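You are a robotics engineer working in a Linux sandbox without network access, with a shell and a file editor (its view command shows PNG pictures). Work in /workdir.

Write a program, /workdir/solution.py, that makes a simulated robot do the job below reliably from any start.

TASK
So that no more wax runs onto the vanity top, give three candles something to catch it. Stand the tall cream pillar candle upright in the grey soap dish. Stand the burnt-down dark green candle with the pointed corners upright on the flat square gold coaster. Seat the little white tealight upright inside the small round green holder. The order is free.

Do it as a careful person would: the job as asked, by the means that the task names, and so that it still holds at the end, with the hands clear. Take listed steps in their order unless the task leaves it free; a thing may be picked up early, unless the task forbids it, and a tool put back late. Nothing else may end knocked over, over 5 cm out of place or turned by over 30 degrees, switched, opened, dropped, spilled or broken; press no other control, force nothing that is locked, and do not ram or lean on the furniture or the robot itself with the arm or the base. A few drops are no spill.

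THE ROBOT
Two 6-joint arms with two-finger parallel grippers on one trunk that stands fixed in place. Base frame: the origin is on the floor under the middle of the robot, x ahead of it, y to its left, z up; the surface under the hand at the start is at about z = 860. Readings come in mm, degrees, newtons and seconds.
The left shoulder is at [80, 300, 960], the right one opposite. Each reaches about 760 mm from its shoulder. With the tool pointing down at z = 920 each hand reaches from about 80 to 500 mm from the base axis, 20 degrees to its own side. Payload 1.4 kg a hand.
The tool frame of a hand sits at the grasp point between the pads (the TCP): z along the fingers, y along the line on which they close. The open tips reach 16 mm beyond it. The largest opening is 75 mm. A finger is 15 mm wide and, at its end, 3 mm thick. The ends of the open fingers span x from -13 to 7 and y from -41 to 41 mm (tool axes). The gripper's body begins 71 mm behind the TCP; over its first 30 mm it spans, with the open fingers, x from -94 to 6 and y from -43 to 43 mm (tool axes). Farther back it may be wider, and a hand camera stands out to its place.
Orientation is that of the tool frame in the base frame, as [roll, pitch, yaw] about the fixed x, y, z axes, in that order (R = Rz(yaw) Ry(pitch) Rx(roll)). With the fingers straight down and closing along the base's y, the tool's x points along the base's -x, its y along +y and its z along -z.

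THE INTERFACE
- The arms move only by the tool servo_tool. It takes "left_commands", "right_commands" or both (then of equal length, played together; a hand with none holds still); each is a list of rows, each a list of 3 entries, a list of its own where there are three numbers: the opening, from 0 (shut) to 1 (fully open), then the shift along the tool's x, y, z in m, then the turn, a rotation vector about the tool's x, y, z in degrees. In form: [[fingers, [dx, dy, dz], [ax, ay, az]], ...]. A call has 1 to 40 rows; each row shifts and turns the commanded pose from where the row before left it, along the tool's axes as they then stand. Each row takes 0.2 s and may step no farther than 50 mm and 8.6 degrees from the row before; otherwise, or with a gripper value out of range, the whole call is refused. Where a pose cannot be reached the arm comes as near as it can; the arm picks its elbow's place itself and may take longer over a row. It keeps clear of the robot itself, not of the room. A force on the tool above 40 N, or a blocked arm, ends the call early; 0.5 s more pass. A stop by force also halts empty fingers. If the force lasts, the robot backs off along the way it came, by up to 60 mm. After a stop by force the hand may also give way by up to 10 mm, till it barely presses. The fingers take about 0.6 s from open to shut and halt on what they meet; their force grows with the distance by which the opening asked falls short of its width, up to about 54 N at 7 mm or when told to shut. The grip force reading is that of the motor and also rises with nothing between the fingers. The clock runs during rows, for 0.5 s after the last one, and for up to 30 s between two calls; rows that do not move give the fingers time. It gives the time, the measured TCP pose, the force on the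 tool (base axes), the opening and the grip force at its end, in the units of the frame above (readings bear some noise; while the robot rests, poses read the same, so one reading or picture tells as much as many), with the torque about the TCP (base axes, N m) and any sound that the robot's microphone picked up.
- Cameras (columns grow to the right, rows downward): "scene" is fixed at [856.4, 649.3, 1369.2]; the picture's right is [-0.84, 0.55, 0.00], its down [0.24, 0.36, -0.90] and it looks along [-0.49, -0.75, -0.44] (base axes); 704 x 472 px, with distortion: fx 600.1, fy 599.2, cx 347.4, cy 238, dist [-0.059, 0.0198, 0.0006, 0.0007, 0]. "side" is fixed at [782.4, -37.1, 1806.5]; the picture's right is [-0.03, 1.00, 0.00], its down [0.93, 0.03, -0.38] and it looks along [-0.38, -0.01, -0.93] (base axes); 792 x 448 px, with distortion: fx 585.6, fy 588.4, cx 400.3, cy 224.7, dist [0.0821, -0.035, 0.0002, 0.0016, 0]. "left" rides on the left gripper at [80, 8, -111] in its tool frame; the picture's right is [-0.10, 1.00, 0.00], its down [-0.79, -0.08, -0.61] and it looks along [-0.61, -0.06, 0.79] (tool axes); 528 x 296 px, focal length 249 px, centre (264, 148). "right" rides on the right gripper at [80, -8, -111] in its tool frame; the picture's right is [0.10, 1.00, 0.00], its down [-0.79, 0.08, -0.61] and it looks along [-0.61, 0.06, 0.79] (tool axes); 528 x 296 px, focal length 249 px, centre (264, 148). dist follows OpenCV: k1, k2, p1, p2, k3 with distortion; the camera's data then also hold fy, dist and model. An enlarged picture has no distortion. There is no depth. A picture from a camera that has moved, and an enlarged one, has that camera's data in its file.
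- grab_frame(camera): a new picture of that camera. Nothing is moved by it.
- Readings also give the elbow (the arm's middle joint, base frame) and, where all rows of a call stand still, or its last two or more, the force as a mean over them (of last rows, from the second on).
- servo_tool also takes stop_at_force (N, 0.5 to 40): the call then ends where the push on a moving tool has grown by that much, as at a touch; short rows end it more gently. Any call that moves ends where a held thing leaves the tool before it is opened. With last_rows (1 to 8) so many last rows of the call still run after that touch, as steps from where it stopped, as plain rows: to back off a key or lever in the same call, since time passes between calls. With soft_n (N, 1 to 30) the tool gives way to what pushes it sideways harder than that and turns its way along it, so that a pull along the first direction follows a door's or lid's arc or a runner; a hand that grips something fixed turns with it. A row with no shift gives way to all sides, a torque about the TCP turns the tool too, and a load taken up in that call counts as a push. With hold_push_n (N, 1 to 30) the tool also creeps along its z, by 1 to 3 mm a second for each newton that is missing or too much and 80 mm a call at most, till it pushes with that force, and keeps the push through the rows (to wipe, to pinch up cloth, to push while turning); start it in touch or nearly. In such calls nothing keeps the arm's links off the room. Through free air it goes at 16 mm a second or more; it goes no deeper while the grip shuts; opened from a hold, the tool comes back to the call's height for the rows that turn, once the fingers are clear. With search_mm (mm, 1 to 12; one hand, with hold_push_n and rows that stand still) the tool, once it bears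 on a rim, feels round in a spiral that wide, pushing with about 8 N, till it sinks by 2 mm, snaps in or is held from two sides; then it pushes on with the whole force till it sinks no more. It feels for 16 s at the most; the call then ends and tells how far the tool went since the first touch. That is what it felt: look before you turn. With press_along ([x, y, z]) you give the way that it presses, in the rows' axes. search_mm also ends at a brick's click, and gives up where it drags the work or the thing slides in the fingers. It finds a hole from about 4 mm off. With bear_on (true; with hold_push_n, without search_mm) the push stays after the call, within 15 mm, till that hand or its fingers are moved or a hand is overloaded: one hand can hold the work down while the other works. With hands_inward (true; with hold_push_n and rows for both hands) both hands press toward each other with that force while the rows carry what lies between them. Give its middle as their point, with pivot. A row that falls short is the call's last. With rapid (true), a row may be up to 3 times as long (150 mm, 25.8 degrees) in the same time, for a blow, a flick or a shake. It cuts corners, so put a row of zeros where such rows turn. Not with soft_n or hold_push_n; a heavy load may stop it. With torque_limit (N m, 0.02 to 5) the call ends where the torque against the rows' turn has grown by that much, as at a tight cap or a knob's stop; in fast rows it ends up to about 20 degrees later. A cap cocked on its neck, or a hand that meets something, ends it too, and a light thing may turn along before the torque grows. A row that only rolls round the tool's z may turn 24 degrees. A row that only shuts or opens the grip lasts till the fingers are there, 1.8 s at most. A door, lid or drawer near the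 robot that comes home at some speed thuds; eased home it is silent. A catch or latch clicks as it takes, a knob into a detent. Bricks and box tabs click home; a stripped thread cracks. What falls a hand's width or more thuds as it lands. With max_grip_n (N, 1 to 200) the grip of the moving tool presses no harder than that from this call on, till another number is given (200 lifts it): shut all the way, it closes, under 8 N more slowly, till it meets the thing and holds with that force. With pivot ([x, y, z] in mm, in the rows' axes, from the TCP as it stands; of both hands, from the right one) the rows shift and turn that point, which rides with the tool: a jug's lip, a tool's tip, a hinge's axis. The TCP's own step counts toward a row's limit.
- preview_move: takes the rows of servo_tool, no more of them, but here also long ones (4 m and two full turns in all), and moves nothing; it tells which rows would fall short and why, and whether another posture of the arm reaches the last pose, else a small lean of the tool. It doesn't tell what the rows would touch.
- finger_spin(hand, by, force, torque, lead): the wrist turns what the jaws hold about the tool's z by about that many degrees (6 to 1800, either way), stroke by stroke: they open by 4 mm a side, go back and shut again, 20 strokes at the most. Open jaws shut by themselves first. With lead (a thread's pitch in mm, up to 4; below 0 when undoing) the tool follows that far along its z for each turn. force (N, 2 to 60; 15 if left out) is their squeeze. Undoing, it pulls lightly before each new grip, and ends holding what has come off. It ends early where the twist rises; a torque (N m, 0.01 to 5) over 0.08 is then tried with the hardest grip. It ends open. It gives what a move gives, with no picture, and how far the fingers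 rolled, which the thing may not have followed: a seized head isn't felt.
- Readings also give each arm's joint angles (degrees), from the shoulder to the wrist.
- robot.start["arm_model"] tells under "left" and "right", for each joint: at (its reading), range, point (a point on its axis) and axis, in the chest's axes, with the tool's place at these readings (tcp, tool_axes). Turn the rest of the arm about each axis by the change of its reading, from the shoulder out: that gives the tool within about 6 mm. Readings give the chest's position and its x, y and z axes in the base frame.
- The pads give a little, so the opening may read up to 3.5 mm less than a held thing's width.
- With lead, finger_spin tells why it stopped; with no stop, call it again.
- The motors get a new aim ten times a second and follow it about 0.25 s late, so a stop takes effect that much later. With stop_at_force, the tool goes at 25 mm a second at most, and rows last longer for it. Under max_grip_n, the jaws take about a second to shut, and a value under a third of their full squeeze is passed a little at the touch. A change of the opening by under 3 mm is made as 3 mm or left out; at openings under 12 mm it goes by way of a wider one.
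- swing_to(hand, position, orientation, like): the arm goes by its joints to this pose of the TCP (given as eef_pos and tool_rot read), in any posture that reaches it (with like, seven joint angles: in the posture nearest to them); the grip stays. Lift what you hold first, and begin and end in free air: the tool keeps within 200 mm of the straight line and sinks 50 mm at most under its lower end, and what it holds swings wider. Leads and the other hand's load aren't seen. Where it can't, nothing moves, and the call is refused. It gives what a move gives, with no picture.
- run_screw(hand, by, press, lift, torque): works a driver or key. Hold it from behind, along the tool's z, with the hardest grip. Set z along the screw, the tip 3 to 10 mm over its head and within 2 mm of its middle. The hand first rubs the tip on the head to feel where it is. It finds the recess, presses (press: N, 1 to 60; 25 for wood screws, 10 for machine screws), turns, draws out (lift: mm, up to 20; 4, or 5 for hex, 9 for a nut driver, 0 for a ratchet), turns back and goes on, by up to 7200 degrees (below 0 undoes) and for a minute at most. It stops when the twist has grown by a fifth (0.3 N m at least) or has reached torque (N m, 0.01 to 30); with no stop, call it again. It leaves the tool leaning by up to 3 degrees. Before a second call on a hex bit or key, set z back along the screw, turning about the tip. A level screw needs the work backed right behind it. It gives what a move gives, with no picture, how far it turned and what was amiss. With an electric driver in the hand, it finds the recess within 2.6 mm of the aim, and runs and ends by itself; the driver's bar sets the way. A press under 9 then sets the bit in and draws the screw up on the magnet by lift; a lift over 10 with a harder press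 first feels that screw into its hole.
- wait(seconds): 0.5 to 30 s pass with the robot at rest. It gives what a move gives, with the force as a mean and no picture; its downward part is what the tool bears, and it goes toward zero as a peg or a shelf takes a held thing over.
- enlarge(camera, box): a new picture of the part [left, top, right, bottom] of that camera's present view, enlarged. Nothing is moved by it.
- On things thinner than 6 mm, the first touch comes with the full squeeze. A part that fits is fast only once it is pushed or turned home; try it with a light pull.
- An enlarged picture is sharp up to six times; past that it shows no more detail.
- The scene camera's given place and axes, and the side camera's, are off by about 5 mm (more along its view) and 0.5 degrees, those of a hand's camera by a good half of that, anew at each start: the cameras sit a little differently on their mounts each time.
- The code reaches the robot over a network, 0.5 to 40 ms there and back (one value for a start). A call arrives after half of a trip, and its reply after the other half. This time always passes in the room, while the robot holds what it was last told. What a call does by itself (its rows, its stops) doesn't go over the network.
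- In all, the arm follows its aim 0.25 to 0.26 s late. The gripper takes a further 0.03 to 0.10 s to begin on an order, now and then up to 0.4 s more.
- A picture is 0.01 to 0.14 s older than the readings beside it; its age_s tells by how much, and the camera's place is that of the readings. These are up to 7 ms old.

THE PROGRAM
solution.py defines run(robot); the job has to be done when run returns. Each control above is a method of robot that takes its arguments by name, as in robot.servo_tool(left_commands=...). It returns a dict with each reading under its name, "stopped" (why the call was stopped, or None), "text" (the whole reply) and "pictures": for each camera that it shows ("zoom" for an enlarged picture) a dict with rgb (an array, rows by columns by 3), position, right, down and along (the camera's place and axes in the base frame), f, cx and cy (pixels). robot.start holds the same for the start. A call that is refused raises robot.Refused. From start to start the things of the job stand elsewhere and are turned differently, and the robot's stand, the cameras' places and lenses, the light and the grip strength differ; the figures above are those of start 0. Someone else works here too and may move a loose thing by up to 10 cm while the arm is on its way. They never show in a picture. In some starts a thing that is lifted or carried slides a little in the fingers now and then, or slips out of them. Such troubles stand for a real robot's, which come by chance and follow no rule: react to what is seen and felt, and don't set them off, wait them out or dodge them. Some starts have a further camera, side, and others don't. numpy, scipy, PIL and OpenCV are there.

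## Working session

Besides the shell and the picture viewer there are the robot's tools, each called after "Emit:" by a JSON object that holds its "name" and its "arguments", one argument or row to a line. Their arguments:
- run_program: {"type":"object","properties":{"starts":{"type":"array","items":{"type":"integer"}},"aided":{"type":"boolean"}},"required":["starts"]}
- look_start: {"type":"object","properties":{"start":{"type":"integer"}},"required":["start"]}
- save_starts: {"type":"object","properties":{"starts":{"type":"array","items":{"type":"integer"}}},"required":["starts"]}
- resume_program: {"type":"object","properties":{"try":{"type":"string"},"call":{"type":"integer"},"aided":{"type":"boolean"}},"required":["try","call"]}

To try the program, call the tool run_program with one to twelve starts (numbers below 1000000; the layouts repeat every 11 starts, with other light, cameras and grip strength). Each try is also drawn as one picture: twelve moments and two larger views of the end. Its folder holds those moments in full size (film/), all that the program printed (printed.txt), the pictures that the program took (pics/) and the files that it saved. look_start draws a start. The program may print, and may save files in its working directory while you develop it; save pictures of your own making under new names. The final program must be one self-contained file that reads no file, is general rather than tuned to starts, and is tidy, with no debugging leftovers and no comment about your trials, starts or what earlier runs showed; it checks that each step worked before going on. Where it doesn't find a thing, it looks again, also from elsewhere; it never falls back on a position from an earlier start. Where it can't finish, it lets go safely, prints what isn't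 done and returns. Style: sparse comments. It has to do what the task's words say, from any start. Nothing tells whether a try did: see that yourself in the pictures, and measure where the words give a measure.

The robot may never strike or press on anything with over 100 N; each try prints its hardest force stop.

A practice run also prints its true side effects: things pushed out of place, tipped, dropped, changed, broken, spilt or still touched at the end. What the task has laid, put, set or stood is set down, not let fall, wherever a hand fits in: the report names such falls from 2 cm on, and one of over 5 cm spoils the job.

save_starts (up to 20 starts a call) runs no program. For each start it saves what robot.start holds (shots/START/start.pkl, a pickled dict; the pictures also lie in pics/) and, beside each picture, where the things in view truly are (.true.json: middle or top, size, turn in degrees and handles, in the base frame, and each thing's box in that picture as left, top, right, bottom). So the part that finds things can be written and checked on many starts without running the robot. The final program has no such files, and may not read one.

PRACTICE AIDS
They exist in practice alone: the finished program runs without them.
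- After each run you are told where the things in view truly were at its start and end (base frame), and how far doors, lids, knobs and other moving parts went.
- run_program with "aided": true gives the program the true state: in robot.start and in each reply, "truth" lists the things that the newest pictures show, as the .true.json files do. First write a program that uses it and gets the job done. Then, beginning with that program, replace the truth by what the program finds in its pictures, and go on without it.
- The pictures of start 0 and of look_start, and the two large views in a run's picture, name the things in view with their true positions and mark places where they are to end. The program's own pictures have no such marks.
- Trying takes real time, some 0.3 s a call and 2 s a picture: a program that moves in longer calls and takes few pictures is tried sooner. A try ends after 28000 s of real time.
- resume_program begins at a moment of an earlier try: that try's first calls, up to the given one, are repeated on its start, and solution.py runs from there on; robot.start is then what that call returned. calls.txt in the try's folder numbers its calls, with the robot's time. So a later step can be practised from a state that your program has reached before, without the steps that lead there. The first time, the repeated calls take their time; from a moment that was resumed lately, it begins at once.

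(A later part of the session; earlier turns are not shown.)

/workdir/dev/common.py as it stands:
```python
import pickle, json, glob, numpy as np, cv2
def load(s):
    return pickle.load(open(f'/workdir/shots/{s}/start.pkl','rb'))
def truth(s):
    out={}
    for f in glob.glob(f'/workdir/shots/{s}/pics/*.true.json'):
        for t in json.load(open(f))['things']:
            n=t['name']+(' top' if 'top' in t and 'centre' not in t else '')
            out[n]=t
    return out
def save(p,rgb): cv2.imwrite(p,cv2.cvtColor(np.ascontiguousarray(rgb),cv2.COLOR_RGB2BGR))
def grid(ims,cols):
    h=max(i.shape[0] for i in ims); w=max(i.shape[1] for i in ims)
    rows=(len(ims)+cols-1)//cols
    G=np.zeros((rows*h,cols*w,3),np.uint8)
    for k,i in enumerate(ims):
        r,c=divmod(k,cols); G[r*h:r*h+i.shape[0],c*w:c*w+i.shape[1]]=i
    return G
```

```bash
cd /workdir; cat src/z_dbg.py; cat dev/mk.sh dev/ed.py dev/tiles.py; ls dev runs
```

```text
# ======== development only
import pickle, time, traceback
np.set_printoptions(precision=1, suppress=True, linewidth=200)
TN={'pillar candle':'pillar candle','soap dish':'soap dish','green candle':'burnt-down candle','coaster':'candle coaster','tealight':'tealight','holder':'tealight holder'}
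DBG={'log':[],'obs':[],'tiles':[],'truth':{},'out':open('trace.txt','w'),'n':0,'clock':0}
def dprint(*a): print(*a,file=DBG['out'],flush=True)
def overlay(rgb,px,m,tol,text='',size=200):
    c=(px.max(0)+px.min(0))/2;r=(px.max(0)-px.min(0)).max()*.66+3;k=size/2/r
    A=np.array([[k,0,size/2-c[0]*k+(k-1)/2],[0,k,size/2-c[1]*k+(k-1)/2]])
    im=cv2.warpAffine(np.ascontiguousarray(rgb),A,(size,size),flags=cv2.INTER_LINEAR)
    if m is not None:
      res=((m.targets-px)*m.normals).sum(1)
      for u,t,w,e in zip(px,m.targets,m.weights,res):
        f=lambda p:tuple(np.round(((p-c)*k+size/2-.5)*16).astype(int))
        g=abs(e)<tol and w>.5*m.weights.max()
        cv2.circle(im,f(u),14,(0,255,255) if g else (255,0,0),-1,cv2.LINE_AA,4)
    for i,l in enumerate(text.split('\n')):
        cv2.putText(im,l,(3,12+13*i),0,.4,(0,0,0),3);cv2.putText(im,l,(3,12+13*i),0,.4,(255,255,255),1)
    return im
class Rec:
    def __init__(s,robot): s.r=robot;s.start=robot.start;s.Refused=robot.Refused;DBG['log'].append(('start',{},robot.start));s.tr(robot.start)
    def tr(s,r):
        for t in r.get('truth') or []:
            if 'centre' in t: DBG['truth'][t['name']]=t
        DBG['clock']=r.get('clock',DBG['clock'])
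    def __getattr__(s,k):
        def f(**kw):
            r=getattr(s.r,k)(**kw);DBG['log'].append((k,kw,{**r,'pictures':{c:{a:b for a,b in p.items() if a!='rgb'} for c,p in r.get('pictures',{}).items()}}));DBG['n']+=1;s.tr(r)
            if k=='servo_tool' and (r['stopped'] or 'short' in r['text'] or 'reach' in r['text'] or 'sound' in r['text']):
                dprint('   TEXT',[l for l in r['text'].split('\n') if not l.startswith(('left_','right_','chest','clock'))])
            return r
        return f
def _wrap(cls,name,after=None,before=None):
    old=getattr(cls,name)
    def new(self,*a,**k):
        if before: before(self,*a,**k)
        r=old(self,*a,**k)
        if after: after(self,r,*a,**k)
        return r
    setattr(cls,name,new)
def _tile(b,name,view,m,text):
    sh=b.shapes[name]
    if m is None:
        px=view.pixels(apply(inverse(b.eye(view.camera))@b.world(name),sh.points)).clip(-200,900);tol=0
    else:
        px=view.pixels(apply(b.seen_from(view.camera,m.names,m.step),m.points));tol=np.hypot(1.3*sh.slack*m.scale,.6)
    DBG['tiles'].append(overlay(view.rgb.clip(0,255).astype(np.uint8),px,m,tol,'t%d c%d %s\n%s'%(len(DBG['tiles']),DBG['n'],view.camera,text)))
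def _bm(self,m,name,view,*a):
    DBG['m']=m;DBG['moved']=None;DBG['was']=self.belief.world(name)
    _tile(self.belief,name,view,m,name[:6]+(' q%.2f c%.2f'%(m.quality,m.cover) if m else ' none'))
_wrap(Eyes,'best_match',_bm)
def _ab(self,r,view,m,extra):
    DBG['moved']=r
    if m.names[0] not in SHAPES:
        dprint('   fingers',m.names[0],'q%.2f'%m.quality,step_between(np.eye(4),self.pose[m.names[0]]))
_wrap(Belief,'absorb',_ab,lambda self,view,m,extra:m.names[0] in SHAPES or _tile(self,m.names[0],view,m,'q%.2f'%m.quality))
def _loc(self,ok,name,view,*a):
    m=DBG['m'];b=self.belief;W=b.world(name);t=DBG['truth'].get(TN[name]);e=''
    if t and 'foot_top_z' in t:
        mid=apply(W,np.array([0,-1.5*(name=='green candle'),t['size'][2]/2]));e='err %s tilt %s'%(mid-t['centre'],t['tilt'])
    if ok: DBG['obs'].append(dict(n=DBG['n'],name=name,cam=view.camera,rel=b.seen_from(view.camera,[name],np.zeros(6)),W=W,held=b.parent[name],q=m.quality,cover=m.cover,truth=t,good=apply(np.eye(4),m.points)))
    dprint('   t%d c%d see %-6s %-5s'%(len(DBG['tiles'])-1,DBG['n'],name[:6],view.camera),'q%.2f c%.2f k%.1f'%(m.quality,m.cover,m.colour) if m else 'none','ok' if ok else 'FAIL','MOVED' if DBG['moved'] else '',W[:3,3],'yaw%.0f lean%.1f'%(heading(W[:3,0]),lean_of(W)),'d%.1f'%norm(W[:3,3]-DBG['was'][:3,3]),e,
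           ('H %s'%step_between(np.eye(4),b.pose[view.camera])) if view.camera in HANDS and ok else '')
_wrap(Eyes,'locate',_loc)
def _send(self,r,rows,**k):
    rep=DBG['log'][-1][2];rd=self.belief.reading[self.hand]
    dprint('  c%d %.0fs mv %s n%d at'%(DBG['n'],DBG['clock'],self.hand[0],len(rows)),self.pose()[:3,3],'miss',step_between(self.wanted,rd),'lead',step_between(self.wanted,self.command)[3:],'gap',self.gap,rep[self.hand+'_finger_force'],'F',rep[self.hand+'_contact_force'])
_wrap(Arm,'send',_send)
for _n in [k for k in ('prepare','find','approach','grip','carry','line_up','lower','release','withdraw','park','clear','stand_up','set_aside') if hasattr(Worker,k)]:
    _wrap(Worker,_n,None,lambda self,*a,_n=_n,**k:dprint('#',_n,*[getattr(x,'candle',getattr(x,'hand',x)) for x in a]))
_wrap(Worker,'plan',lambda self,r,job:dprint('# plan',*[getattr(x,'hand',x) for x in r]))
_wrap(Worker,'is_done',lambda self,r,job:dprint('# done?',job.candle,r,*((self.offset(job),'lean %.1f'%lean_of(self.belief.world(job.candle))) if job.candle in self.belief.pose and job.catcher in self.belief.pose else ())))
_ti=Trouble.__init__
def _tinit(self,*a): _ti(self,*a);dprint('# TROUBLE',*a)
Trouble.__init__=_tinit
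_run=run
def run(robot):
    t0=time.process_time()
    try: _run(Rec(robot))
    except Exception: traceback.print_exc();dprint(traceback.format_exc())
    print('calls',DBG['n'],'pics',sum(l[0] in('grab_frame','enlarge') for l in DBG['log']),'clock',DBG['clock'],'cpu %.0f'%(time.process_time()-t0))
    if not getattr(robot,'replay',0): pickle.dump(DBG['log'],open('log.pkl','wb'))
    pickle.dump(DBG['obs'],open('obs.pkl','wb'))
    pickle.dump([cv2.imencode('.jpg',t,[1,92])[1] for t in DBG['tiles']],open('tiles.pkl','wb'))
cd /workdir/src
if [ "$1" = final ]; then cat a_vision.py b_robot.py > ../solution.py; else cat a_vision.py b_robot.py z_dbg.py > ../solution.py; fi
python -m py_compile ../solution.py && wc -l ../solution.py
class Ed:
    def __init__(s,f): s.f='/workdir/src/'+f;s.s=open(s.f).read()
    def __call__(s,a,b):
        assert s.s.count(a)==1,(s.s.count(a),a)
        s.s=s.s.replace(a,b);open(s.f,'w').write(s.s)
    def between(s,a,b,new):
        assert s.s.count(a)==1,(s.s.count(a),a)
        i=s.s.index(a);j=s.s.index(b,i+len(a)) if b else len(s.s)
        s.s=s.s[:i]+new+s.s[j:];open(s.f,'w').write(s.s)
import sys,pickle,glob
from common import *
d=glob.glob('/workdir/runs/'+sys.argv[1]+'*')[0] if not sys.argv[1].startswith('/') else sys.argv[1]
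T=pickle.load(open(d+'/tiles.pkl','rb'));idx=[]
for a in sys.argv[2:]:
    if '-' in a: x,y=map(int,a.split('-'));idx+=range(x,y+1)
    else: idx.append(int(a))
save('/tmp/a.png',grid([cv2.imdecode(T[i],1) for i in idx if i<len(T)],8))
dev:
base.py
camfit.pkl
col.py
common.py
ed.py
fit0.py
kin.py
lab.pkl
lab.py
lab2.py
lab3.py
lag.py
mk.sh
ov.py
sf1.py
sf2.py
sf3.py
sf4.py
shapefit.py
t1.py
t2.py
t3.py
t4.py
tiles.py
vis0.py
zc.py

runs:
002_start0
003_start4
004_start17
004_start2
004_start8
005_start11
005_start19
006_start11
007_start1
008_start0
008_start2
008_start3
008_start5
```

```bash
cd /workdir/runs/008_start2; cat printed.txt; grep -n '^#' trace.txt | cut -c1-150; ls . film
```

```text
the green candle doesn't stay put
the right arm stopped: stopped in row 3 (right hand): the force on the tool passed its limit at 40 N (the readings are from after the stop); the commanded pose is now the measured one
no hand has room and reach for the tealight
Done: the pillar candle on the soap dish
Done: the green candle on the coaster
Done: the tealight on the holder
calls 447 pics 180 clock 425.2 cpu 118
1:# prepare
3:# park left
7:# park right
10:# find ['pillar candle', 'soap dish', 'green candle', 'coaster', 'tealight', 'holder']
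42:# done? pillar candle False [-176.8 -187.3   -8. ] lean 0.1
43:# find ('soap dish', 'pillar candle')
51:# approach pillar candle
52:# plan left -15.50214950148093 39
73:# grip left pillar candle
84:# carry left pillar candle
101:# line_up left pillar candle 12.45010314149943
120:# lower left [482.4 363.4 866.5] 12.45010314149943
136:# release left pillar candle
138:# withdraw left pillar candle
144:# clear pillar candle False
146:# park left
148:# find ['soap dish', 'pillar candle']
157:# done? green candle False [ 60.  139.7  -1.7] lean 0.0
158:# find ('coaster', 'green candle')
167:# approach green candle
168:# plan right 0.40430210939944544 44
172:# withdraw right green candle
177:# park right
179:# find ('coaster', 'green candle')
188:# approach green candle
189:# plan right 0.3894441898853245 44
193:# withdraw right green candle
198:# park right
200:# find ('coaster', 'green candle')
209:# approach green candle
210:# plan right 0.3906230191740434 44
214:# withdraw right green candle
219:# park right
221:# find ('coaster', 'green candle')
230:# approach green candle
231:# plan right 0.38623076843974147 44
235:# withdraw right green candle
240:# park right
242:# TROUBLE the green candle doesn't stay put
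243:# clear green candle True
245:# withdraw right green candle
253:# park right
255:# find ['coaster', 'green candle']
264:# done? tealight False [ -33.7 -172.3   -9.2] lean 0.1
265:# find ('holder', 'tealight')
274:# approach tealight
275:# plan left -38.946727815527424 21
298:# grip left tealight
310:# carry left tealight
323:# line_up left tealight 24.508739029817292
348:# lower left [464.2 137.5 884.8] 24.508739029817292
358:# release left tealight
360:# withdraw left tealight
367:# clear tealight False
369:# park left
371:# find ['holder', 'tealight']
380:# done? pillar candle True [ 3.4 -2.7  0.9] lean 0.2
381:# done? green candle False [ 60.  139.9  -1.5] lean 0.1
382:# done? pillar candle True [ 3.4 -2.7  0.9] lean 0.2
383:# done? green candle False [ 60.  139.9  -1.5] lean 0.1
384:# find ('coaster', 'green candle')
393:# approach green candle
394:# plan right 0.45981152897978816 44
431:# grip right green candle
438:# TROUBLE the right arm stopped: stopped in row 3 (right hand): the force on the tool passed its limit at 40 N (the readings are from after the st
439:# clear green candle True
440:# lower right [586.3  28.4 858. ] -1.5388716041716144
449:# release right green candle
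451:# withdraw right green candle
457:# park right
460:# find ['coaster', 'green candle']
469:# done? tealight False [ 8.5 -4.1 -0.4] lean 0.5
470:# find ('holder', 'tealight')
479:# approach tealight
480:# TROUBLE no hand has room and reach for the tealight
481:# clear tealight True
482:# find ['holder', 'tealight']
491:# done? pillar candle True [ 3.4 -2.7  1. ] lean 0.2
492:# done? green candle False [ 59.8 139.8  -6. ] lean 2.7
493:# done? pillar candle True [ 3.4 -2.7  1. ] lean 0.2
494:# done? green candle False [ 59.8 139.8  -6. ] lean 2.7
495:# find ('coaster', 'green candle')
504:# approach green candle
505:# plan right 3.691053342592081 42
531:# grip right green candle
544:# carry right green candle
556:# line_up right green candle 1.0014267299009356
604:# lower right [ 545.3 -112.2  859.5] 1.0014267299009356
619:# find ('coaster',)
623:# carry right green candle
635:# line_up right green candle 0.4859069651831809
648:# lower right [ 542.5 -117.7  859.4] 0.4859069651831809
663:# release right green candle
665:# withdraw right green candle
672:# clear green candle False
674:# park right
676:# find ['coaster', 'green candle']
685:# done? tealight True [ 0.2 -1.2 -0.5] lean 0.4
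686:# done? pillar candle True [ 3.4 -2.7  1. ] lean 0.2
687:# done? green candle True [1.6 0.6 0.4] lean 1.9
688:# done? tealight True [ 0.2 -1.2 -0.5] lean 0.4
689:# done? pillar candle True [ 3.4 -2.7  1. ] lean 0.2
690:# done? green candle True [1.6 0.6 0.4] lean 1.9
691:# done? tealight True [ 0.2 -1.2 -0.5] lean 0.4
.:
calls.txt
film
film.png
obs.pkl
pics
printed.txt
solution.py
tiles.pkl
trace.txt

film:
00_0s.png
01_20s.png
02_44s.png
03_65s.png
04_87s.png
05_112s.png
06_149s.png
07_188s.png
08_236s.png
09_292s.png
10_361s.png
11_429s.png
```

View /workdir/runs/008_start2/film.png

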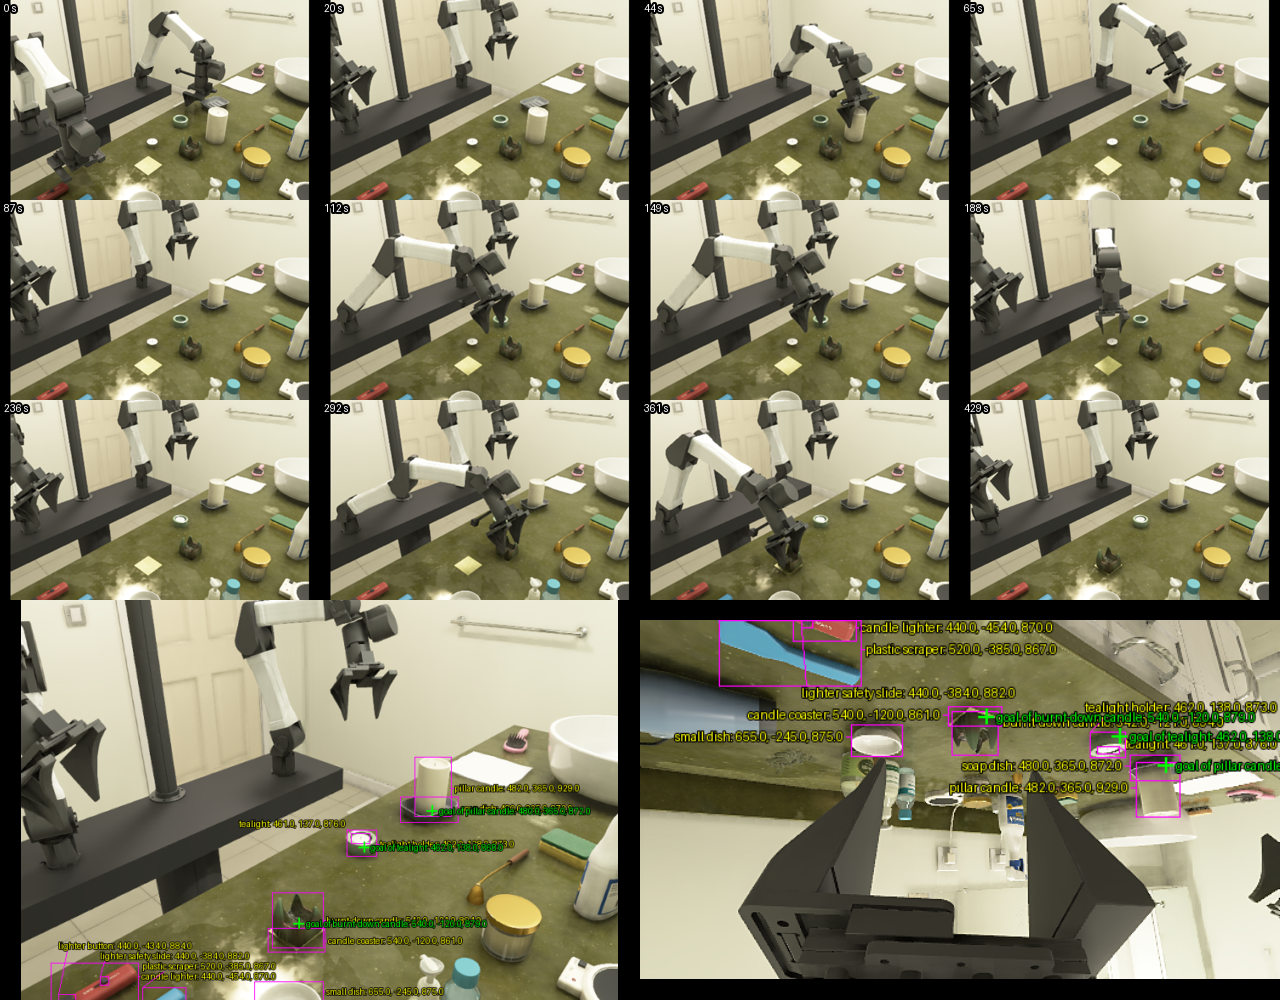

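```bash
cd /workdir/runs/008_start2; sed -n '158,190p;384,468p' trace.txt | cut -c1-230
```

```text
# find ('coaster', 'green candle')
   t82 c104 see coaste scene q1.00 c1.00 k0.7 ok  [ 544.  -120.4  859.7] yaw0 lean0.2 d0.0 err [ 4.  -0.4 -0.3] tilt 0 
   t83 c104 see green  scene q0.69 c1.00 k0.9 ok  [603.9  19.2 859.7] yaw-1 lean0.1 d0.2 err [ 3.8 -0.3 -0.3] tilt 0 
   t84 c105 see coaste side  q1.00 c1.00 k1.0 ok  [ 544.1 -120.5  859.7] yaw0 lean0.2 d0.1 err [ 4.1 -0.5 -0.3] tilt 0 
   t85 c105 see green  side  q0.67 c1.00 k0.8 ok  [603.9  19.1 859.7] yaw-1 lean0.1 d0.1 err [ 3.8 -0.4 -0.3] tilt 0 
   t86 c106 see coaste left  q0.99 c1.00 k0.9 ok  [ 544.  -120.8  859.7] yaw0 lean0.2 d0.3 err [ 4.  -0.8 -0.3] tilt 0 H [-0.1  0.4 -1.9 -0.3 -2.9  3.6]
   t87 c106 see green  left  q0.78 c1.00 k0.8 ok  [603.7  18.9 859.8] yaw-1 lean0.1 d0.1 err [ 3.7 -0.6 -0.2] tilt 0 H [-0.1  0.5 -1.9 -0.3 -2.8  3.5]
   t88 c107 see coaste right q0.99 c1.00 k1.0 ok  [ 543.8 -120.8  859.7] yaw0 lean0.2 d0.2 err [ 3.8 -0.8 -0.3] tilt 0 H [-2.7  3.   1.8  5.8  2.1  1.2]
   t89 c107 see green  right q0.73 c0.77 k0.9 ok  [603.6  19.  859.8] yaw-1 lean0.1 d0.2 err [ 3.5 -0.5 -0.2] tilt 0 H [-2.7  3.   1.8  5.8  2.1  1. ]
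# approach green candle
# plan right 0.40430210939944544 44
  c108 95s mv r n15 at [538.7  16.  960.2] miss [ 0.6 -0.2  0.2  0.1 -2.5  4.4] lead [0. 0. 0.] gap 75.1 0.0 F [-8.5, -9.3, -2.7]
  c109 96s mv r n3 at [538.7  16.1 960.5] miss [ 0.6 -0.2  0.2  0.1 -2.4  4.7] lead [0. 0. 0.] gap 75.1 0.1 F [-5.6, -5.7, -2.2]
   t90 c110 see green  right q0.61 c1.00 k0.9 ok MOVED [613.1  44.3 859.8] yaw-9 lean0.1 d27.1 err [12.9 24.9 -0.2] tilt 0 H [-2.5  2.9  1.6  7.1  2.2  2. ]
# withdraw right green candle
  c111 98s mv r n3 at [538.2  16.  968.7] miss [-0.2  0.3 -0.  -0.2 -0.3 -1.9] lead [ 0.1  2.3 -4.4] gap 75.1 0.1 F [-4.6, -4.8, -2.0]
  c112 99s mv r n3 at [520.1  19.1 977.4] miss [ -0.6   0.7  -0.    1.9   3.3 -10.3] lead [ 0.2  2.4 -3.3] gap 75.1 0.0 F [8.5, 7.1, 3.3]
  c113 100s mv r n4 at [ 499.8   17.4 1002.8] miss [-0.5  0.2  0.1  1.5  1.7 -3.8] lead [-1.   0.5  2.9] gap 75.1 0.1 F [8.9, 8.7, 3.5]
  c114 102s mv r n3 at [ 479.4   16.6 1024.8] miss [ 0.   0.2 -0.   1.   1.1 -0.9] lead [-1.9 -0.5  5.2] gap 75.1 0.1 F [3.5, 3.7, 1.9]
# park right
  c115 105s mv r n13 at [ 300.2 -328.6 1067.4] miss [-0.2 -0.  -0.1  0.2  1.4 -2.6] lead [0. 0. 0.] gap 75.1 0.0 F [-1.5, 2.0, -4.6]
# find ('coaster', 'green candle')
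   t91 c116 see coaste scene q1.00 c1.00 k0.7 ok  [ 543.7 -120.9  859.6] yaw0 lean0.2 d0.1 err [ 3.6 -0.9 -0.4] tilt 0 
   t92 c116 see green  scene q0.66 c1.00 k0.9 ok MOVED [603.6  18.5 859.8] yaw-1 lean0.1 d27.5 err [ 3.5 -1.  -0.2] tilt 0 
   t93 c117 see coaste side  q1.00 c1.00 k1.0 ok  [ 543.7 -120.9  859.7] yaw0 lean0.2 d0.1 err [ 3.7 -0.9 -0.3] tilt 0 
   t94 c117 see green  side  q0.63 c1.00 k0.8 ok  [603.5  18.6 859.8] yaw-1 lean0.1 d0.1 err [ 3.5 -0.9 -0.2] tilt 0 
   t95 c118 see coaste left  q0.99 c1.00 k0.9 ok  [ 543.7 -120.9  859.7] yaw0 lean0.2 d0.0 err [ 3.7 -0.9 -0.3] tilt 0 H [-0.1  0.5 -1.9 -0.4 -2.7  3.4]
   t96 c118 see green  left  q0.81 c1.00 k0.8 ok  [603.6  18.7 859.8] yaw-1 lean0.1 d0.2 err [ 3.5 -0.8 -0.2] tilt 0 H [-0.1  0.5 -1.9 -0.4 -2.8  3.5]
   t97 c119 see coaste right q0.99 c1.00 k1.0 ok  [ 543.7 -120.9  859.6] yaw0 lean0.2 d0.0 err [ 3.6 -0.9 -0.4] tilt 0 H [-2.8  2.9  1.6  7.1  1.7  2.1]
   t98 c119 see green  right q0.86 c0.73 k0.9 ok  [603.5  18.8 859.8] yaw-1 lean0.1 d0.1 err [ 3.5 -0.7 -0.2] tilt 0 H [-2.6  2.8  1.8  6.9  3.5  3.3]
# approach green candle
# plan right 0.3894441898853245 44
  c120 112s mv r n15 at [537.5  15.8 959.1] miss [ 0.5 -0.5  0.3 -1.  -2.6  3.3] lead [0. 0. 0.] gap 75.1 0.0 F [-9.1, -8.8, -2.9]
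# find ('coaster', 'green candle')
   t181 c242 see coaste scene q1.00 c1.00 k0.6 ok  [ 541.9 -120.9  859.5] yaw-0 lean0.3 d0.3 err [ 1.9 -0.9 -0.5] tilt 0 
   t182 c242 see green  scene q0.70 c1.00 k0.9 ok  [602.1  18.7 859.7] yaw-1 lean0.1 d0.3 err [ 2.  -0.8 -0.3] tilt 0 
   t183 c243 see coaste side  q1.00 c1.00 k1.0 ok  [ 542.  -120.9  859.5] yaw-0 lean0.3 d0.0 err [ 2.  -0.9 -0.5] tilt 0 
   t184 c243 see green  side  q0.66 c1.00 k0.8 ok  [602.1  18.6 859.7] yaw-1 lean0.1 d0.1 err [ 2.  -0.9 -0.3] tilt 0 
   t185 c244 see coaste left  q0.99 c1.00 k0.9 ok  [ 541.8 -121.   859.5] yaw-0 lean0.3 d0.1 err [ 1.8 -1.  -0.5] tilt 0 H [-0.2  0.5 -1.8  1.5 -3.4  0.6]
   t186 c244 see green  left  q0.81 c1.00 k0.8 ok  [602.   18.7 859.7] yaw-1 lean0.1 d0.2 err [ 1.9 -0.8 -0.3] tilt 0 H [-0.1  0.5 -1.7  1.1 -3.1  2.4]
   t187 c245 see coaste right q0.99 c1.00 k0.9 ok  [ 541.8 -120.9  859.5] yaw-0 lean0.3 d0.0 err [ 1.8 -0.9 -0.5] tilt 0 H [-2.4  2.9  1.9 10.1  2.3  1.9]
   t188 c245 see green  right q0.81 c0.63 k0.9 ok  [602.   18.8 859.7] yaw-1 lean0.1 d0.0 err [ 1.9 -0.8 -0.3] tilt 0 H [-2.4  2.9  1.9 10.2  2.4  1.8]
# approach green candle
# plan right 0.45981152897978816 44
  c246 245s mv r n15 at [567.2  32.3 926. ] miss [  0.3  -0.1   0.   30.2  14.  -29.7] lead [0. 0. 0.] gap 75.1 0.0 F [-4.4, -4.7, -1.5]
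  c247 246s mv r n3 at [566.7  32.1 925.2] miss [  0.2   0.1   0.1  29.8  13.8 -30.5] lead [0. 0. 0.] gap 75.1 0.1 F [-8.2, -7.7, -2.4]
   t189 c248 see green  right q0.63 c1.00 k0.9 ok MOVED [600.3  37.8 859.7] yaw-7 lean0.1 d19.1 err [ 0.1 18.3 -0.3] tilt 0 H [-1.9  3.3  1.4 12.7  2.5  4.1]
  c249 248s mv r n2 at [564.1  40.4 918. ] miss [ -0.1   0.1   0.1  13.3   5.6 -13.1] lead [-17.6  -8.5  18.4] gap 75.1 0.1 F [3.9, 2.2, 1.8]
  c250 249s mv r n4 at [546.6  38.6 925.5] miss [ -1.    0.9  -0.1  11.5   1.5 -15.2] lead [-20.  -11.8  26.3] gap 75.1 0.0 F [6.2, 5.9, 1.4]
  c251 250s mv r n3 at [546.4  38.2 929.6] miss [ -0.7   0.5  -0.1  11.3   1.1 -11.1] lead [-20.  -12.7  35.4] gap 75.1 0.0 F [2.6, 1.6, -1.5]
  c252 251s mv r n2 at [547.   38.1 935.9] miss [-0.3  0.  -0.1 11.8  0.9 -4.9] lead [-20.  -13.4  42. ] gap 75.1 0.1 F [-1.0, -1.5, -1.5]
  c253 252s mv r n1 at [547.3  38.4 941.3] miss [-0.1 -0.1 -0.1 12.   1.1  0.5] lead [-20.  -13.9  45. ] gap 75.1 0.2 F [4.7, 4.2, -0.2]
  c254 252s mv r n1 at [547.6  38.2 944.4] miss [ 0.4 -0.3 -0.  12.3  0.8  3.6] lead [-20.  -14.6  44.7] gap 75.1 0.0 F [5.4, 6.3, 1.5]
  c255 253s mv r n1 at [546.5  37.9 944.4] miss [ 0.2 -0.2  0.  11.2  0.6  3.6] lead [-20.  -15.   42.5] gap 75.1 0.1 F [2.8, 3.4, -0.7]
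  c256 254s mv r n1 at [546.7  37.5 941.4] miss [ 0.1 -0.  -0.  11.4  0.2  0.6] lead [-20.  -15.4  40.3] gap 75.1 0.0 F [4.3, 4.6, 1.1]
   t190 c257 see green  right q0.84 c1.00 k0.9 ok  [598.1  37.  859.7] yaw-6 lean0.1 d2.4 err [-2.1 17.5 -0.3] tilt 0 H [-1.4  3.8  0.8 13.8  2.8  5.1]
  c258 255s mv r n3 at [563.8  38.7 939.2] miss [ 0.7 -1.  -0.3 10.2  1.1 11.4] lead [-20.  -15.7  40.2] gap 75.1 0.1 F [-8.0, -7.7, -2.3]
  c259 256s mv r n3 at [570.7  37.6 925.2] miss [ 0.7 -0.7  0.2 10.4  0.7  9.1] lead [-20.  -16.4  33.4] gap 75.1 0.0 F [5.0, 4.6, 2.3]
  c260 257s mv r n2 at [570.2  35.8 915.1] miss [-0.1  0.4  0.1 10.2 -0.9 -0.9] lead [-20.  -16.8  27.9] gap 75.1 0.0 F [-5.7, -3.9, -0.4]
  c261 258s mv r n1 at [571.3  37.4 915.6] miss [ 0.2  0.1  0.2 11.2  0.6 -0.4] lead [-20.  -16.3  28.4] gap 75.1 0.1 F [2.0, 1.6, 1.2]
  c262 259s mv r n1 at [571.5  37.1 915.6] miss [ 0.2  0.1  0.2 11.4  0.3 -0.4] lead [-20.  -16.7  28.6] gap 75.1 0.0 F [2.8, 1.7, 2.0]
  c263 260s mv r n1 at [570.8  36.3 917.1] miss [ 0.1  0.2 -0.  10.7 -0.4  1.1] lead [-20.  -16.9  28.9] gap 75.1 0.1 F [-7.0, -5.9, -2.2]
  c264 260s mv r n1 at [570.9  36.4 917.1] miss [ 0.1  0.2 -0.  10.8 -0.3  1.1] lead [-20.  -16.6  28.2] gap 75.1 0.1 F [-4.5, -3.1, 0.2]
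  c265 261s mv r n1 at [570.9  36.4 912.1] miss [-0.3  0.3  0.1 10.8 -0.3 -3.9] lead [-20.  -16.5  27.5] gap 75.1 0.1 F [2.2, 2.8, 0.7]
   t191 c266 see green  right q0.81 c1.00 k0.9 ok  [597.6  36.2 859.7] yaw-6 lean0.1 d0.9 err [-2.7 16.7 -0.3] tilt 0 H [-1.   3.9  1.  14.3  5.9  5.8]
  c267 263s mv r n4 at [593.3  37.9 902.2] miss [ 0.  -0.8 -0.6 11.4  0.1  3.9] lead [-20.  -16.3  30. ] gap 75.1 0.1 F [-11.4, -8.7, -1.9]
  c268 264s mv r n3 at [604.7  37.2 886.2] miss [ 0.2 -0.5 -0.3 12.   1.   0.4] lead [-20.  -16.3  27.7] gap 75.1 0.1 F [-10.6, -7.5, -1.2]
  c269 264s mv r n1 at [604.4  36.2 885.4] miss [ 0.2 -0.1 -0.  11.8 -0.  -0.4] lead [-20.  -16.9  27.4] gap 75.1 0.0 F [-6.4, -5.0, -1.6]
  c270 265s mv r n1 at [604.8  36.9 887.6] miss [-0.  -0.2  0.3 12.2  0.7  1.9] lead [-20.  -16.9  27.7] gap 75.1 0.0 F [6.4, 4.4, 1.4]
  c271 266s mv r n1 at [603.7  34.7 880.7] miss [-0.6  0.5  0.2 11.3 -1.3 -5. ] lead [-20.  -17.3  26.5] gap 75.1 0.1 F [6.2, 6.0, 1.6]
  c272 267s mv r n1 at [603.7  35.2 880.2] miss [-0.4  0.5  0.  11.2 -0.9 -5.5] lead [-20.  -16.6  29.5] gap 75.1 0.0 F [9.3, 6.4, 0.3]
  c273 268s mv r n1 at [604.1  35.5 881. ] miss [-0.2  0.3 -0.  11.6 -0.6 -4.7] lead [-20.  -16.   32.8] gap 75.1 0.0 F [8.3, 6.4, 1.4]
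  c274 269s mv r n1 at [603.5  35.  882.2] miss [-0.2  0.4  0.1 11.  -1.1 -3.5] lead [-20.  -15.7  35.7] gap 75.1 0.1 F [-6.6, -5.6, -2.6]
   t192 c275 see green  right q0.80 c0.91 k0.9 ok  [597.8  36.1 859.7] yaw-6 lean0.1 d0.3 err [-2.4 16.6 -0.3] tilt 0 H [-0.7  3.5  1.1 16.2  6.5  6.4]
  c276 271s mv r n2 at [605.   37.3 898.5] miss [ 0.7 -1.  -0.1 12.   1.1 12.6] lead [-20.  -15.1  38. ] gap 75.1 0.0 F [-9.2, -6.7, -2.0]
  c277 272s mv r n2 at [605.9  36.2 892. ] miss [ 0.4 -0.6 -0.2 13.   0.1  6.2] lead [-20.  -15.8  30.4] gap 75.1 0.1 F [-6.8, -4.4, -0.7]
  c278 273s mv r n1 at [605.   36.1 885.5] miss [-0.1  0.1 -0.2 12.3  0.1 -0.3] lead [-20.  -15.8  26.7] gap 75.1 0.0 F [-1.6, -0.9, 0.1]
  c279 274s mv r n1 at [604.7  37.1 879.2] miss [-0.1  0.6  0.2 12.1  1.1 -6.6] lead [-20.  -15.9  26.8] gap 75.1 0.1 F [10.1, 8.2, 0.8]
  c280 274s mv r n1 at [604.2  36.  879.1] miss [-0.1  0.6  0.1 11.6  0.  -6.7] lead [-20.  -16.6  30.8] gap 75.1 0.0 F [-1.4, 0.0, -0.4]
  c281 275s mv r n1 at [603.9  35.2 879.3] miss [-0.2  0.5  0.3 11.3 -0.8 -6.5] lead [-20.  -16.6  34.8] gap 75.1 0.0 F [-0.7, -0.4, -0.1]
# grip right green candle
  c282 277s mv r n3 at [603.6  34.2 888.5] miss [-0.2  0.1  0.2 10.9 -1.8  2.7] lead [-20.  -16.6  34.8] gap 59.2 35.8 F [-8.8, -7.6, -3.4]
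   t193 c283 see green  right q0.74 c0.91 k0.9 ok  [596.7  34.7 865.8] yaw-2 lean1.2 d6.6 err [-1.  18.6 -0.2] tilt 0 H [-0.7  3.5  1.1 16.2  6.5  6.4]
  c284 278s mv r n2 at [604.7  36.3 892.5] miss [ 0.1 -0.4  0.2 11.9  0.2  6.7] lead [-17.3 -14.9  42. ] gap 59.2 36.6 F [2.0, 1.5, -0.4]
   TEXT ['right hand out of reach, approached as far as the arm can: row 3 (row 3: the arm is stretched; short by 5.0 mm and 0.0 degrees)', "right joints allow a turn about the tool's z of: [90.0, 0.0]"]
  c285 280s mv r n3 at [605.8  34.6 902.9] miss [ 0.3 -0.4 -0.1  6.7 -0.7 -0.4] lead [-20. -15.  38.] gap 59.2 35.9 F [-10.1, -6.9, -3.0]
   TEXT ["right joints allow a turn about the tool's z of: [90.0, 0.0]", 'stops so far: 1, the hardest at 40 N', 'stopped in row 3 (right hand): the force on the tool passed its limit at 40 N (the readings are from after the stop)
# TROUBLE the right arm stopped: stopped in row 3 (right hand): the force on the tool passed its limit at 40 N (the readings are from after the stop); the commanded pose is now the measured one
# clear green candle True
# lower right [586.3  28.4 858. ] -1.5388716041716144
  c287 282s mv r n2 at [588.2  26.1 870.3] miss [-0.6  1.5  0.2 -4.5 -2.3 -8.9] lead [0. 0. 0.] gap 59.2 35.5 F [10.7, 8.7, -0.7]
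  c288 283s mv r n4 at [596.8  29.7 889.4] miss [ 0.8 -0.6  0.   4.1  1.1  6.1] lead [2.7 1.4 5.3] gap 59.2 35.5 F [10.1, 7.8, 0.3]
  c289 285s mv r n4 at [593.4  28.  883.8] miss [ 0.4 -0.6 -0.1  0.7 -0.5  3.6] lead [0.2 0.7 1.7] gap 59.2 35.7 F [11.4, 8.5, 1.0]
  c290 286s mv r n2 at [591.4  28.1 883.6] miss [ 0.1 -0.3 -0.  -1.2 -0.3  3.4] lead [-0.2  1.  -0.5] gap 59.2 36.0 F [-3.8, -4.3, -2.0]
  c291 286s mv r n2 at [593.1  28.8 888. ] miss [ 0.4 -0.7 -0.1  0.4  0.3  7.8] lead [ 0.5  1.1 -2.5] gap 58.9 35.0 F [-7.1, -5.7, -1.7]
  c292 288s mv r n3 at [592.5  28.3 882.8] miss [-0.1 -0.1 -0.  -0.1  0.   2.6] lead [ 0.2  0.9 -7.2] gap 58.9 35.2 F [-4.8, -3.7, -0.2]
  c293 288s mv r n1 at [592.4  28.5 882.7] miss [-0.1 -0.1 -0.  -0.2  0.2  2.5] lead [ 0.3  0.9 -8.7] gap 58.9 35.0 F [-0.2, -2.0, 0.8]
  c294 289s mv r n1 at [593.5  28.6 882.4] miss [ 0.1 -0.2 -0.   0.9  0.2  2.2] lead [  0.4   0.7 -10.2] gap 58.9 35.3 F [5.6, 3.8, 2.5]
# release right green candle
  c295 290s mv r n3 at [593.5  28.1 882.2] miss [ 0.1 -0.2 -0.   0.9 -0.3  2. ] lead [  0.4   0.7 -10.2] gap 75.1 0.1 F [-4.2, -2.8, -0.4]
# withdraw right green candle
  c296 292s mv r n3 at [595.2  29.5 898.1] miss [ 0.4 -0.7 -0.1  1.5  1.3  3.8] lead [ -0.5   1.  -12.2] gap 75.1 0.1 F [0.4, -0.2, 0.4]
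  c297 293s mv r n3 at [571.8  27.5 903.2] miss [ -0.8   1.2   0.4  -2.4  -1.2 -11.8] lead [ -1.4   0.2 -14.4] gap 75.1 0.0 F [7.5, 5.6, 1.5]
  c298 294s mv r n4 at [556.   29.6 926.3] miss [-0.2  0.   0.1  2.   1.5 -5.8] lead [-0.   0.9 -7.4] gap 75.1 0.0 F [7.2, 5.9, 1.0]
  c299 295s mv r n3 at [534.7  27.3 947.2] miss [ 0.  -0.2  0.1  1.2 -0.2 -2. ] lead [-1.2  0.  -3.9] gap 75.1 0.0 F [5.2, 5.2, 1.4]
  c300 296s mv r n3 at [534.7  27.3 947.1] miss [ 0.  -0.2  0.1  1.2 -0.2 -2.1] lead [-1.2  0.  -3.9] gap 75.1 0.1 F [5.1, 4.5, 0.6]
# park right
  c301 297s mv r n1 at [535.2  26.2 969.9] miss [ 0.4 -0.5 -0.   0.3 -1.2  2.8] lead [0. 0. 0.] gap 75.1 0.0 F [-4.8, -4.2, -2.7]
  c302 301s mv r n15 at [ 299.  -329.8 1069.4] miss [ 0.6 -0.6 -0.1 -1.1  0.  -0.6] lead [0. 0. 0.] gap 75.1 0.2 F [0.0, 3.7, -4.1]
# find ['coaster', 'green candle']
   t194 c303 see coaste scene q1.00 c1.00 k0.6 ok  [ 541.6 -121.   859.5] yaw-0 lean0.3 d0.0 err [ 1.6 -1.  -0.5] tilt 0 
   t195 c303 see green  scene q0.68 c1.00 k0.9 ok  [589.9  18.1 852.7] yaw-4 lean3.0 d12.7 err [-2.1  6.  -7.4] tilt 0 
   t196 c304 see coaste side  q1.00 c1.00 k1.0 ok  [ 541.3 -118.9  859.5] yaw-0 lean0.3 d0.0 err [ 1.3  1.1 -0.5] tilt 0 
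   t197 c304 see green  side  q0.55 c1.00 k0.7 ok  [591.5  16.  855.2] yaw-7 lean3.8 d3.6 err [-0.9  3.4 -5. ] tilt 0 
   t198 c305 see coaste left  q0.99 c1.00 k0.9 ok  [ 541.1 -118.5  859.5] yaw-0 lean0.3 d0.0 err [ 1.1  1.5 -0.5] tilt 0 H [-0.2  0.4 -1.9  2.6 -1.6  1.4]
   t199 c305 see green  left  q0.64 c1.00 k0.8 ok MOVED [600.3   6.3 855.2] yaw0 lean2.9 d13.1 err [ 8.  -5.8 -4.9] tilt 0 H [-0.1  0.4 -1.9  2.6 -1.6  1.6]
   t200 c306 see coaste right q0.99 c1.00 k0.9 ok  [ 541.  -118.5  859.5] yaw-0 lean0.3 d0.1 err [ 1.   1.5 -0.5] tilt 0 H [-2.6  2.4  1.9  8.6  7.4  5. ]
   t201 c306 see green  right q0.74 c0.98 k0.9 ok MOVED [600.6  19.9 855.3] yaw-2 lean2.6 d13.8 err [ 8.1  8.1 -4.8] tilt 0 H [-2.7  2.4  1.9  7.8  7.5  6.9]
```

```bash
cd /workdir/runs/008_start2; sed -n '190,256p' trace.txt | grep -v ' see coa' | cut -c1-200; head -c 1500 calls.txt; ls ../008_start0 ../007_start1
```

```text
  c120 112s mv r n15 at [537.5  15.8 959.1] miss [ 0.5 -0.5  0.3 -1.  -2.6  3.3] lead [0. 0. 0.] gap 75.1 0.0 F [-9.1, -8.8, -2.9]
  c121 113s mv r n3 at [538.1  16.5 959.6] miss [ 0.6 -0.6  0.3 -0.5 -1.9  3.8] lead [0. 0. 0.] gap 75.1 0.0 F [-4.0, -5.4, -1.5]
   t99 c122 see green  right q0.63 c1.00 k0.9 ok MOVED [605.2  41.4 859.8] yaw-5 lean0.1 d22.7 err [ 5.1 22.  -0.2] tilt 0 H [-1.6  2.9  0.7 10.   3.9  7.3]
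# withdraw right green candle
  c123 115s mv r n3 at [539.3  17.2 965.7] miss [-0.1  0.2 -0.   0.9  0.5 -0.9] lead [ 1.   1.9 -3.7] gap 75.1 0.1 F [-5.6, -6.1, -2.3]
  c124 116s mv r n3 at [521.9  18.5 975.2] miss [-0.6  0.6 -0.   3.   1.8 -9. ] lead [ 0.4  1.6 -3.2] gap 75.1 0.1 F [5.9, 3.4, 1.1]
  c125 118s mv r n4 at [500.2  17.6 999. ] miss [-0.4  0.7  0.1  1.6  1.3 -3.8] lead [-1.4  0.5  2.2] gap 75.1 0.0 F [8.7, 7.5, 2.9]
  c126 119s mv r n3 at [ 478.3   15.  1020.3] miss [-0.4  0.3 -0.1 -0.1 -0.9 -1.3] lead [-2.4 -0.3  4.5] gap 75.1 0.1 F [5.0, 7.5, 3.9]
# park right
  c127 122s mv r n14 at [ 299.6 -331.1 1069. ] miss [-0.3  0.2  0.2 -0.3 -1.  -1. ] lead [0. 0. 0.] gap 75.1 0.1 F [1.4, 0.9, -0.8]
# find ('coaster', 'green candle')
   t101 c128 see green  scene q0.68 c1.00 k0.9 ok MOVED [603.5  18.6 859.8] yaw-1 lean0.1 d22.9 err [ 3.5 -0.9 -0.2] tilt 0 
   t103 c129 see green  side  q0.63 c1.00 k0.8 ok  [603.4  18.6 859.8] yaw-2 lean0.1 d0.1 err [ 3.4 -0.9 -0.2] tilt 0 
   t105 c130 see green  left  q0.79 c1.00 k0.8 ok  [603.5  18.7 859.8] yaw-1 lean0.1 d0.1 err [ 3.4 -0.8 -0.2] tilt 0 H [-0.1  0.5 -1.9 -0.3 -3.   3.5]
   t107 c131 see green  right q0.82 c0.79 k0.9 ok  [603.3  18.7 859.8] yaw-1 lean0.1 d0.0 err [ 3.3 -0.8 -0.2] tilt 0 H [-2.7  2.5  1.8  6.8  3.6  6.6]
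# approach green candle
# plan right 0.3906230191740434 44
  c132 130s mv r n15 at [538.9  17.2 960.6] miss [ 0.6 -0.2  0.5  0.6 -1.2  4.8] lead [0. 0. 0.] gap 75.1 0.0 F [5.3, 4.4, 2.2]
  c133 132s mv r n3 at [538.6  17.4 960.3] miss [ 0.6 -0.1  0.5  0.3 -1.   4.5] lead [0. 0. 0.] gap 75.1 0.1 F [-0.7, -1.9, 0.4]
   t108 c134 see green  right q0.68 c1.00 k0.9 ok MOVED [606.1  41.  859.8] yaw-4 lean0.1 d22.5 err [ 6.  21.5 -0.2] tilt 0 H [-1.3  2.6  0.4  9.3  4.1  9.5]
# withdraw right green candle
  c135 134s mv r n3 at [538.9  17.7 966.8] miss [ 0.1 -0.   0.   0.2 -0.4 -1.2] lead [ 0.1  0.7 -4.1] gap 75.1 0.0 F [-4.4, -5.9, -2.1]
  c136 135s mv r n3 at [521.6  19.8 973.6] miss [ -0.7   0.8  -0.1   3.    2.5 -11.8] lead [ 0.   0.9 -3.3] gap 75.1 0.1 F [3.8, 3.6, 0.6]
  c137 136s mv r n4 at [ 498.3   16.5 1000.1] miss [-0.8  0.6  0.  -0.3 -0.6 -4.1] lead [-1.8 -0.6  3.8] gap 75.1 0.0 F [6.2, 5.7, 3.8]
  c138 137s mv r n3 at [ 478.5   16.7 1022.8] miss [-0.1  0.2  0.1 -0.1 -0.3 -0.2] lead [-1.6 -0.2  6.2] gap 75.1 0.1 F [2.3, 1.3, -1.3]
# park right
  c139 140s mv r n14 at [ 299.3 -330.4 1068.6] miss [-0.4  0.2  0.3 -0.6 -0.3 -1.3] lead [0. 0. 0.] gap 75.1 0.0 F [-2.4, 4.0, -5.5]
# find ('coaster', 'green candle')
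   t110 c140 see green  scene q0.68 c1.00 k0.9 ok MOVED [603.3  18.5 859.8] yaw-1 lean0.1 d22.6 err [ 3.3 -1.  -0.2] tilt 0 
   t112 c141 see green  side  q0.60 c1.00 k0.8 ok  [603.3  18.5 859.8] yaw-1 lean0.1 d0.1 err [ 3.2 -1.  -0.2] tilt 0 
   t114 c142 see green  left  q0.82 c1.00 k0.8 ok  [603.3  18.5 859.8] yaw-1 lean0.1 d0.0 err [ 3.2 -1.  -0.2] tilt 0 H [-0.1  0.4 -1.9 -0.2 -3.1  3.5]
   t116 c143 see green  right q0.78 c0.81 k0.9 ok  [603.2  18.5 859.8] yaw-1 lean0.1 d0.0 err [ 3.1 -1.  -0.2] tilt 0 H [-2.7  2.4  1.8  6.7  3.9  7.4]
# approach green candle
# plan right 0.38623076843974147 44
  c144 149s mv r n15 at [536.6  15.4 959.7] miss [ 0.5 -0.1  0.3 -1.6 -2.8  3.9] lead [0. 0. 0.] gap 75.1 0.0 F [0.4, -0.1, -1.1]
  c145 150s mv r n3 at [536.3  15.8 959.4] miss [ 0.4 -0.1  0.3 -1.9 -2.4  3.6] lead [0. 0. 0.] gap 75.1 0.1 F [-3.9, -4.8, -1.0]
   t117 c146 see green  right q0.72 c1.00 k0.9 ok MOVED [606.6  41.  859.8] yaw-4 lean0.1 d22.7 err [ 6.4 21.5 -0.2] tilt 0 H [-1.3  2.6  0.4  9.   4.4 10.1]
# withdraw right green candle
  c147 152s mv r n3 at [538.2  17.4 967.8] miss [ 0.1  0.  -0.   1.8  0.9  0.4] lead [ 2.2  2.  -3.1] gap 75.1 0.0 F [-5.5, -6.3, -2.6]
  c148 153s mv r n3 at [521.9  18.  977.1] miss [-0.5  0.5 -0.   4.4  1.2 -8.8] lead [ 1.1  1.5 -3.4] gap 75.1 0.1 F [7.0, 4.2, 1.9]
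  c149 154s mv r n4 at [497.9  17.3 999.4] miss [-0.6  0.6 -0.1  1.1  1.2 -4.7] lead [-1.5  0.8  1.9] gap 75.1 0.1 F [1.2, 0.6, -0.4]
  c150 156s mv r n3 at [ 476.7   14.6 1021.1] miss [-0.5  0.2  0.   0.4 -1.1 -1.2] lead [-2.2  0.1  4.7] gap 75.1 0.0 F [7.3, 8.8, 4.0]
# park right
  c151 159s mv r n14 at [ 300.2 -330.9 1069.2] miss [-0.5  0.1 -0.1  0.3 -0.8 -0.7] lead [0. 0. 0.] gap 75.1 0.0 F [1.8, 1.5, -0.1]
# TROUBLE the green candle doesn't stay put
# clear green candle True
  c152 160s mv r n3 at [ 300.2 -331.  1069.2] miss [-0.5  0.1 -0.1  0.3 -0.9 -0.7] lead [0. 0. 0.] gap 75.1 0.1 F [-0.1, 1.2, -1.3]
# withdraw right green candle
  c153 161s mv r n3 at [ 301.  -331.3 1080.5] miss [ 0.   0.   0.   0.8 -0.3 -0.7] lead [-0.3  0.9  0.7] gap 75.1 0.1 F [-1.7, 1.5, -3.2]
  c154 162s mv r n3 at [ 284.2 -340.9 1099.4] miss [ 0.   0.1 -0.1  0.8  0.3  0.3] lead [-0.7  1.1  1.1] gap 75.1 0.0 F [-1.0, 2.3, -4.3]
   TEXT ['right hand out of reach, approached as far as the arm can: row 2 (row 2: joint 4 at its end (1 is at the shoulder); short by 4.0 mm and 0.0 degrees)', "right joints allow a turn about the to
  c155 163s mv r n3 at [ 273.1 -346.1 1108.3] miss [ 0.1  0.3 -0.1  7.3  5.  -9.3] lead [-1.2  0.9  0.9] gap 75.1 0.1 F [-0.2, 2.2, -4.2]
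   TEXT ['right hand out of reach, approached as far as the arm can: row 1 (row 1: joint 4 at its end (1 is at the shoulder); short by 8.0 mm and 0.0 degrees)', "right joints allow a turn about the to
  c156 164s mv r n4 at [ 272.8 -346.8 1109.9] miss [  0.    0.1  -0.1  24.6  14.1 -26.3] lead [-5.6 -2.1  6.5] gap 75.1 0.1 F [0.0, 3.9, -4.9]
  c157 165s mv r n3 at [ 272.8 -346.8 1109.9] miss [  0.    0.1  -0.1  24.6  14.1 -26.3] lead [-5.6 -2.1  6.5] gap 75.1 0.1 F [-0.4, 2.2, -3.4]
# park right
  c158 166s mv r n4 at [ 330.1 -314.7 1041.4] miss [ -0.2  -0.4  -0.1  30.   15.3 -28.6] lead [0. 0. 0.] gap 75.1 0.1 F [1.0, -2.8, 4.4]
# find ['coaster', 'green candle']
1 1.8 s servo_tool
2 4.0 s servo_tool
3 4.0 s grab_frame
4 5.7 s servo_tool
5 7.8 s servo_tool
6 7.8 s grab_frame
7 8.0 s grab_frame
8 8.5 s enlarge
9 9.1 s enlarge
10 10.7 s enlarge
11 12.2 s enlarge
12 12.9 s enlarge
13 13.6 s enlarge
14 13.9 s grab_frame
15 14.4 s enlarge
16 14.6 s enlarge
17 16.3 s enlarge
18 18.1 s grab_frame
19 19.5 s enlarge
20 20.9 s enlarge
21 21.2 s enlarge
22 21.6 s grab_frame
23 21.8 s enlarge
24 26.5 s servo_tool
25 26.5 s enlarge
26 27.9 s servo_tool
27 27.9 s grab_frame
28 29.1 s servo_tool
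29 30.1 s servo_tool
30 30.1 s grab_frame
31 31.4 s servo_tool
32 32.5 s servo_tool
33 32.5 s grab_frame
34 33.8 s servo_tool
35 34.9 s servo_tool
36 35.0 s grab_frame
37 35.8 s servo_tool
38 36.5 s servo_tool
39 37.3 s servo_tool
40 38.0 s servo_tool
41 38.8 s servo_tool
42 39.5 s servo_tool
43 40.8 s servo_tool
44 40.9 s grab_frame
45 42.5 s servo_tool
46 43.6 s servo_tool
47 45.0 s servo_tool
48 45.9 s servo_tool
49 45.9 s enlarge
50 46.2 s enlarge
51 46.4 s grab_frame
52 46.5 s enlarge
53 47.8 s servo_tool
54 48.7 s servo_tool
55 49.8 s servo_tool
56 50.5 s servo_tool
57 51.6 s servo_tool
58 53.0 s servo_tool
59 54.3 s servo_tool
60 55.6 s servo_tool
61 57.0 s servo_tool
62 58.3 s servo_tool
63 59.4 s servo_tool
64 59.5 s enlarge
65 59.8 s grab_frame
66 59.9 s enlarge
67 61.5 s servo_tool
68 62.4 s servo_tool
69 63.1 s servo_tool
70 63.9 s servo_tool
71 63.9 s enlarge
72 64.2 s grab_frame
73 64.3 s enlarge
74 65.5 s servo_tool
75 66.2 s servo_tool
76 66.../007_start1:
calls.txt
film
film.png
printed.txt
solution.py
tiles.pkl
trace.txt

../008_start0:
calls.txt
film
film.png
obs.pkl
pics
printed.txt
solution.py
tiles.pkl
trace.txt
```

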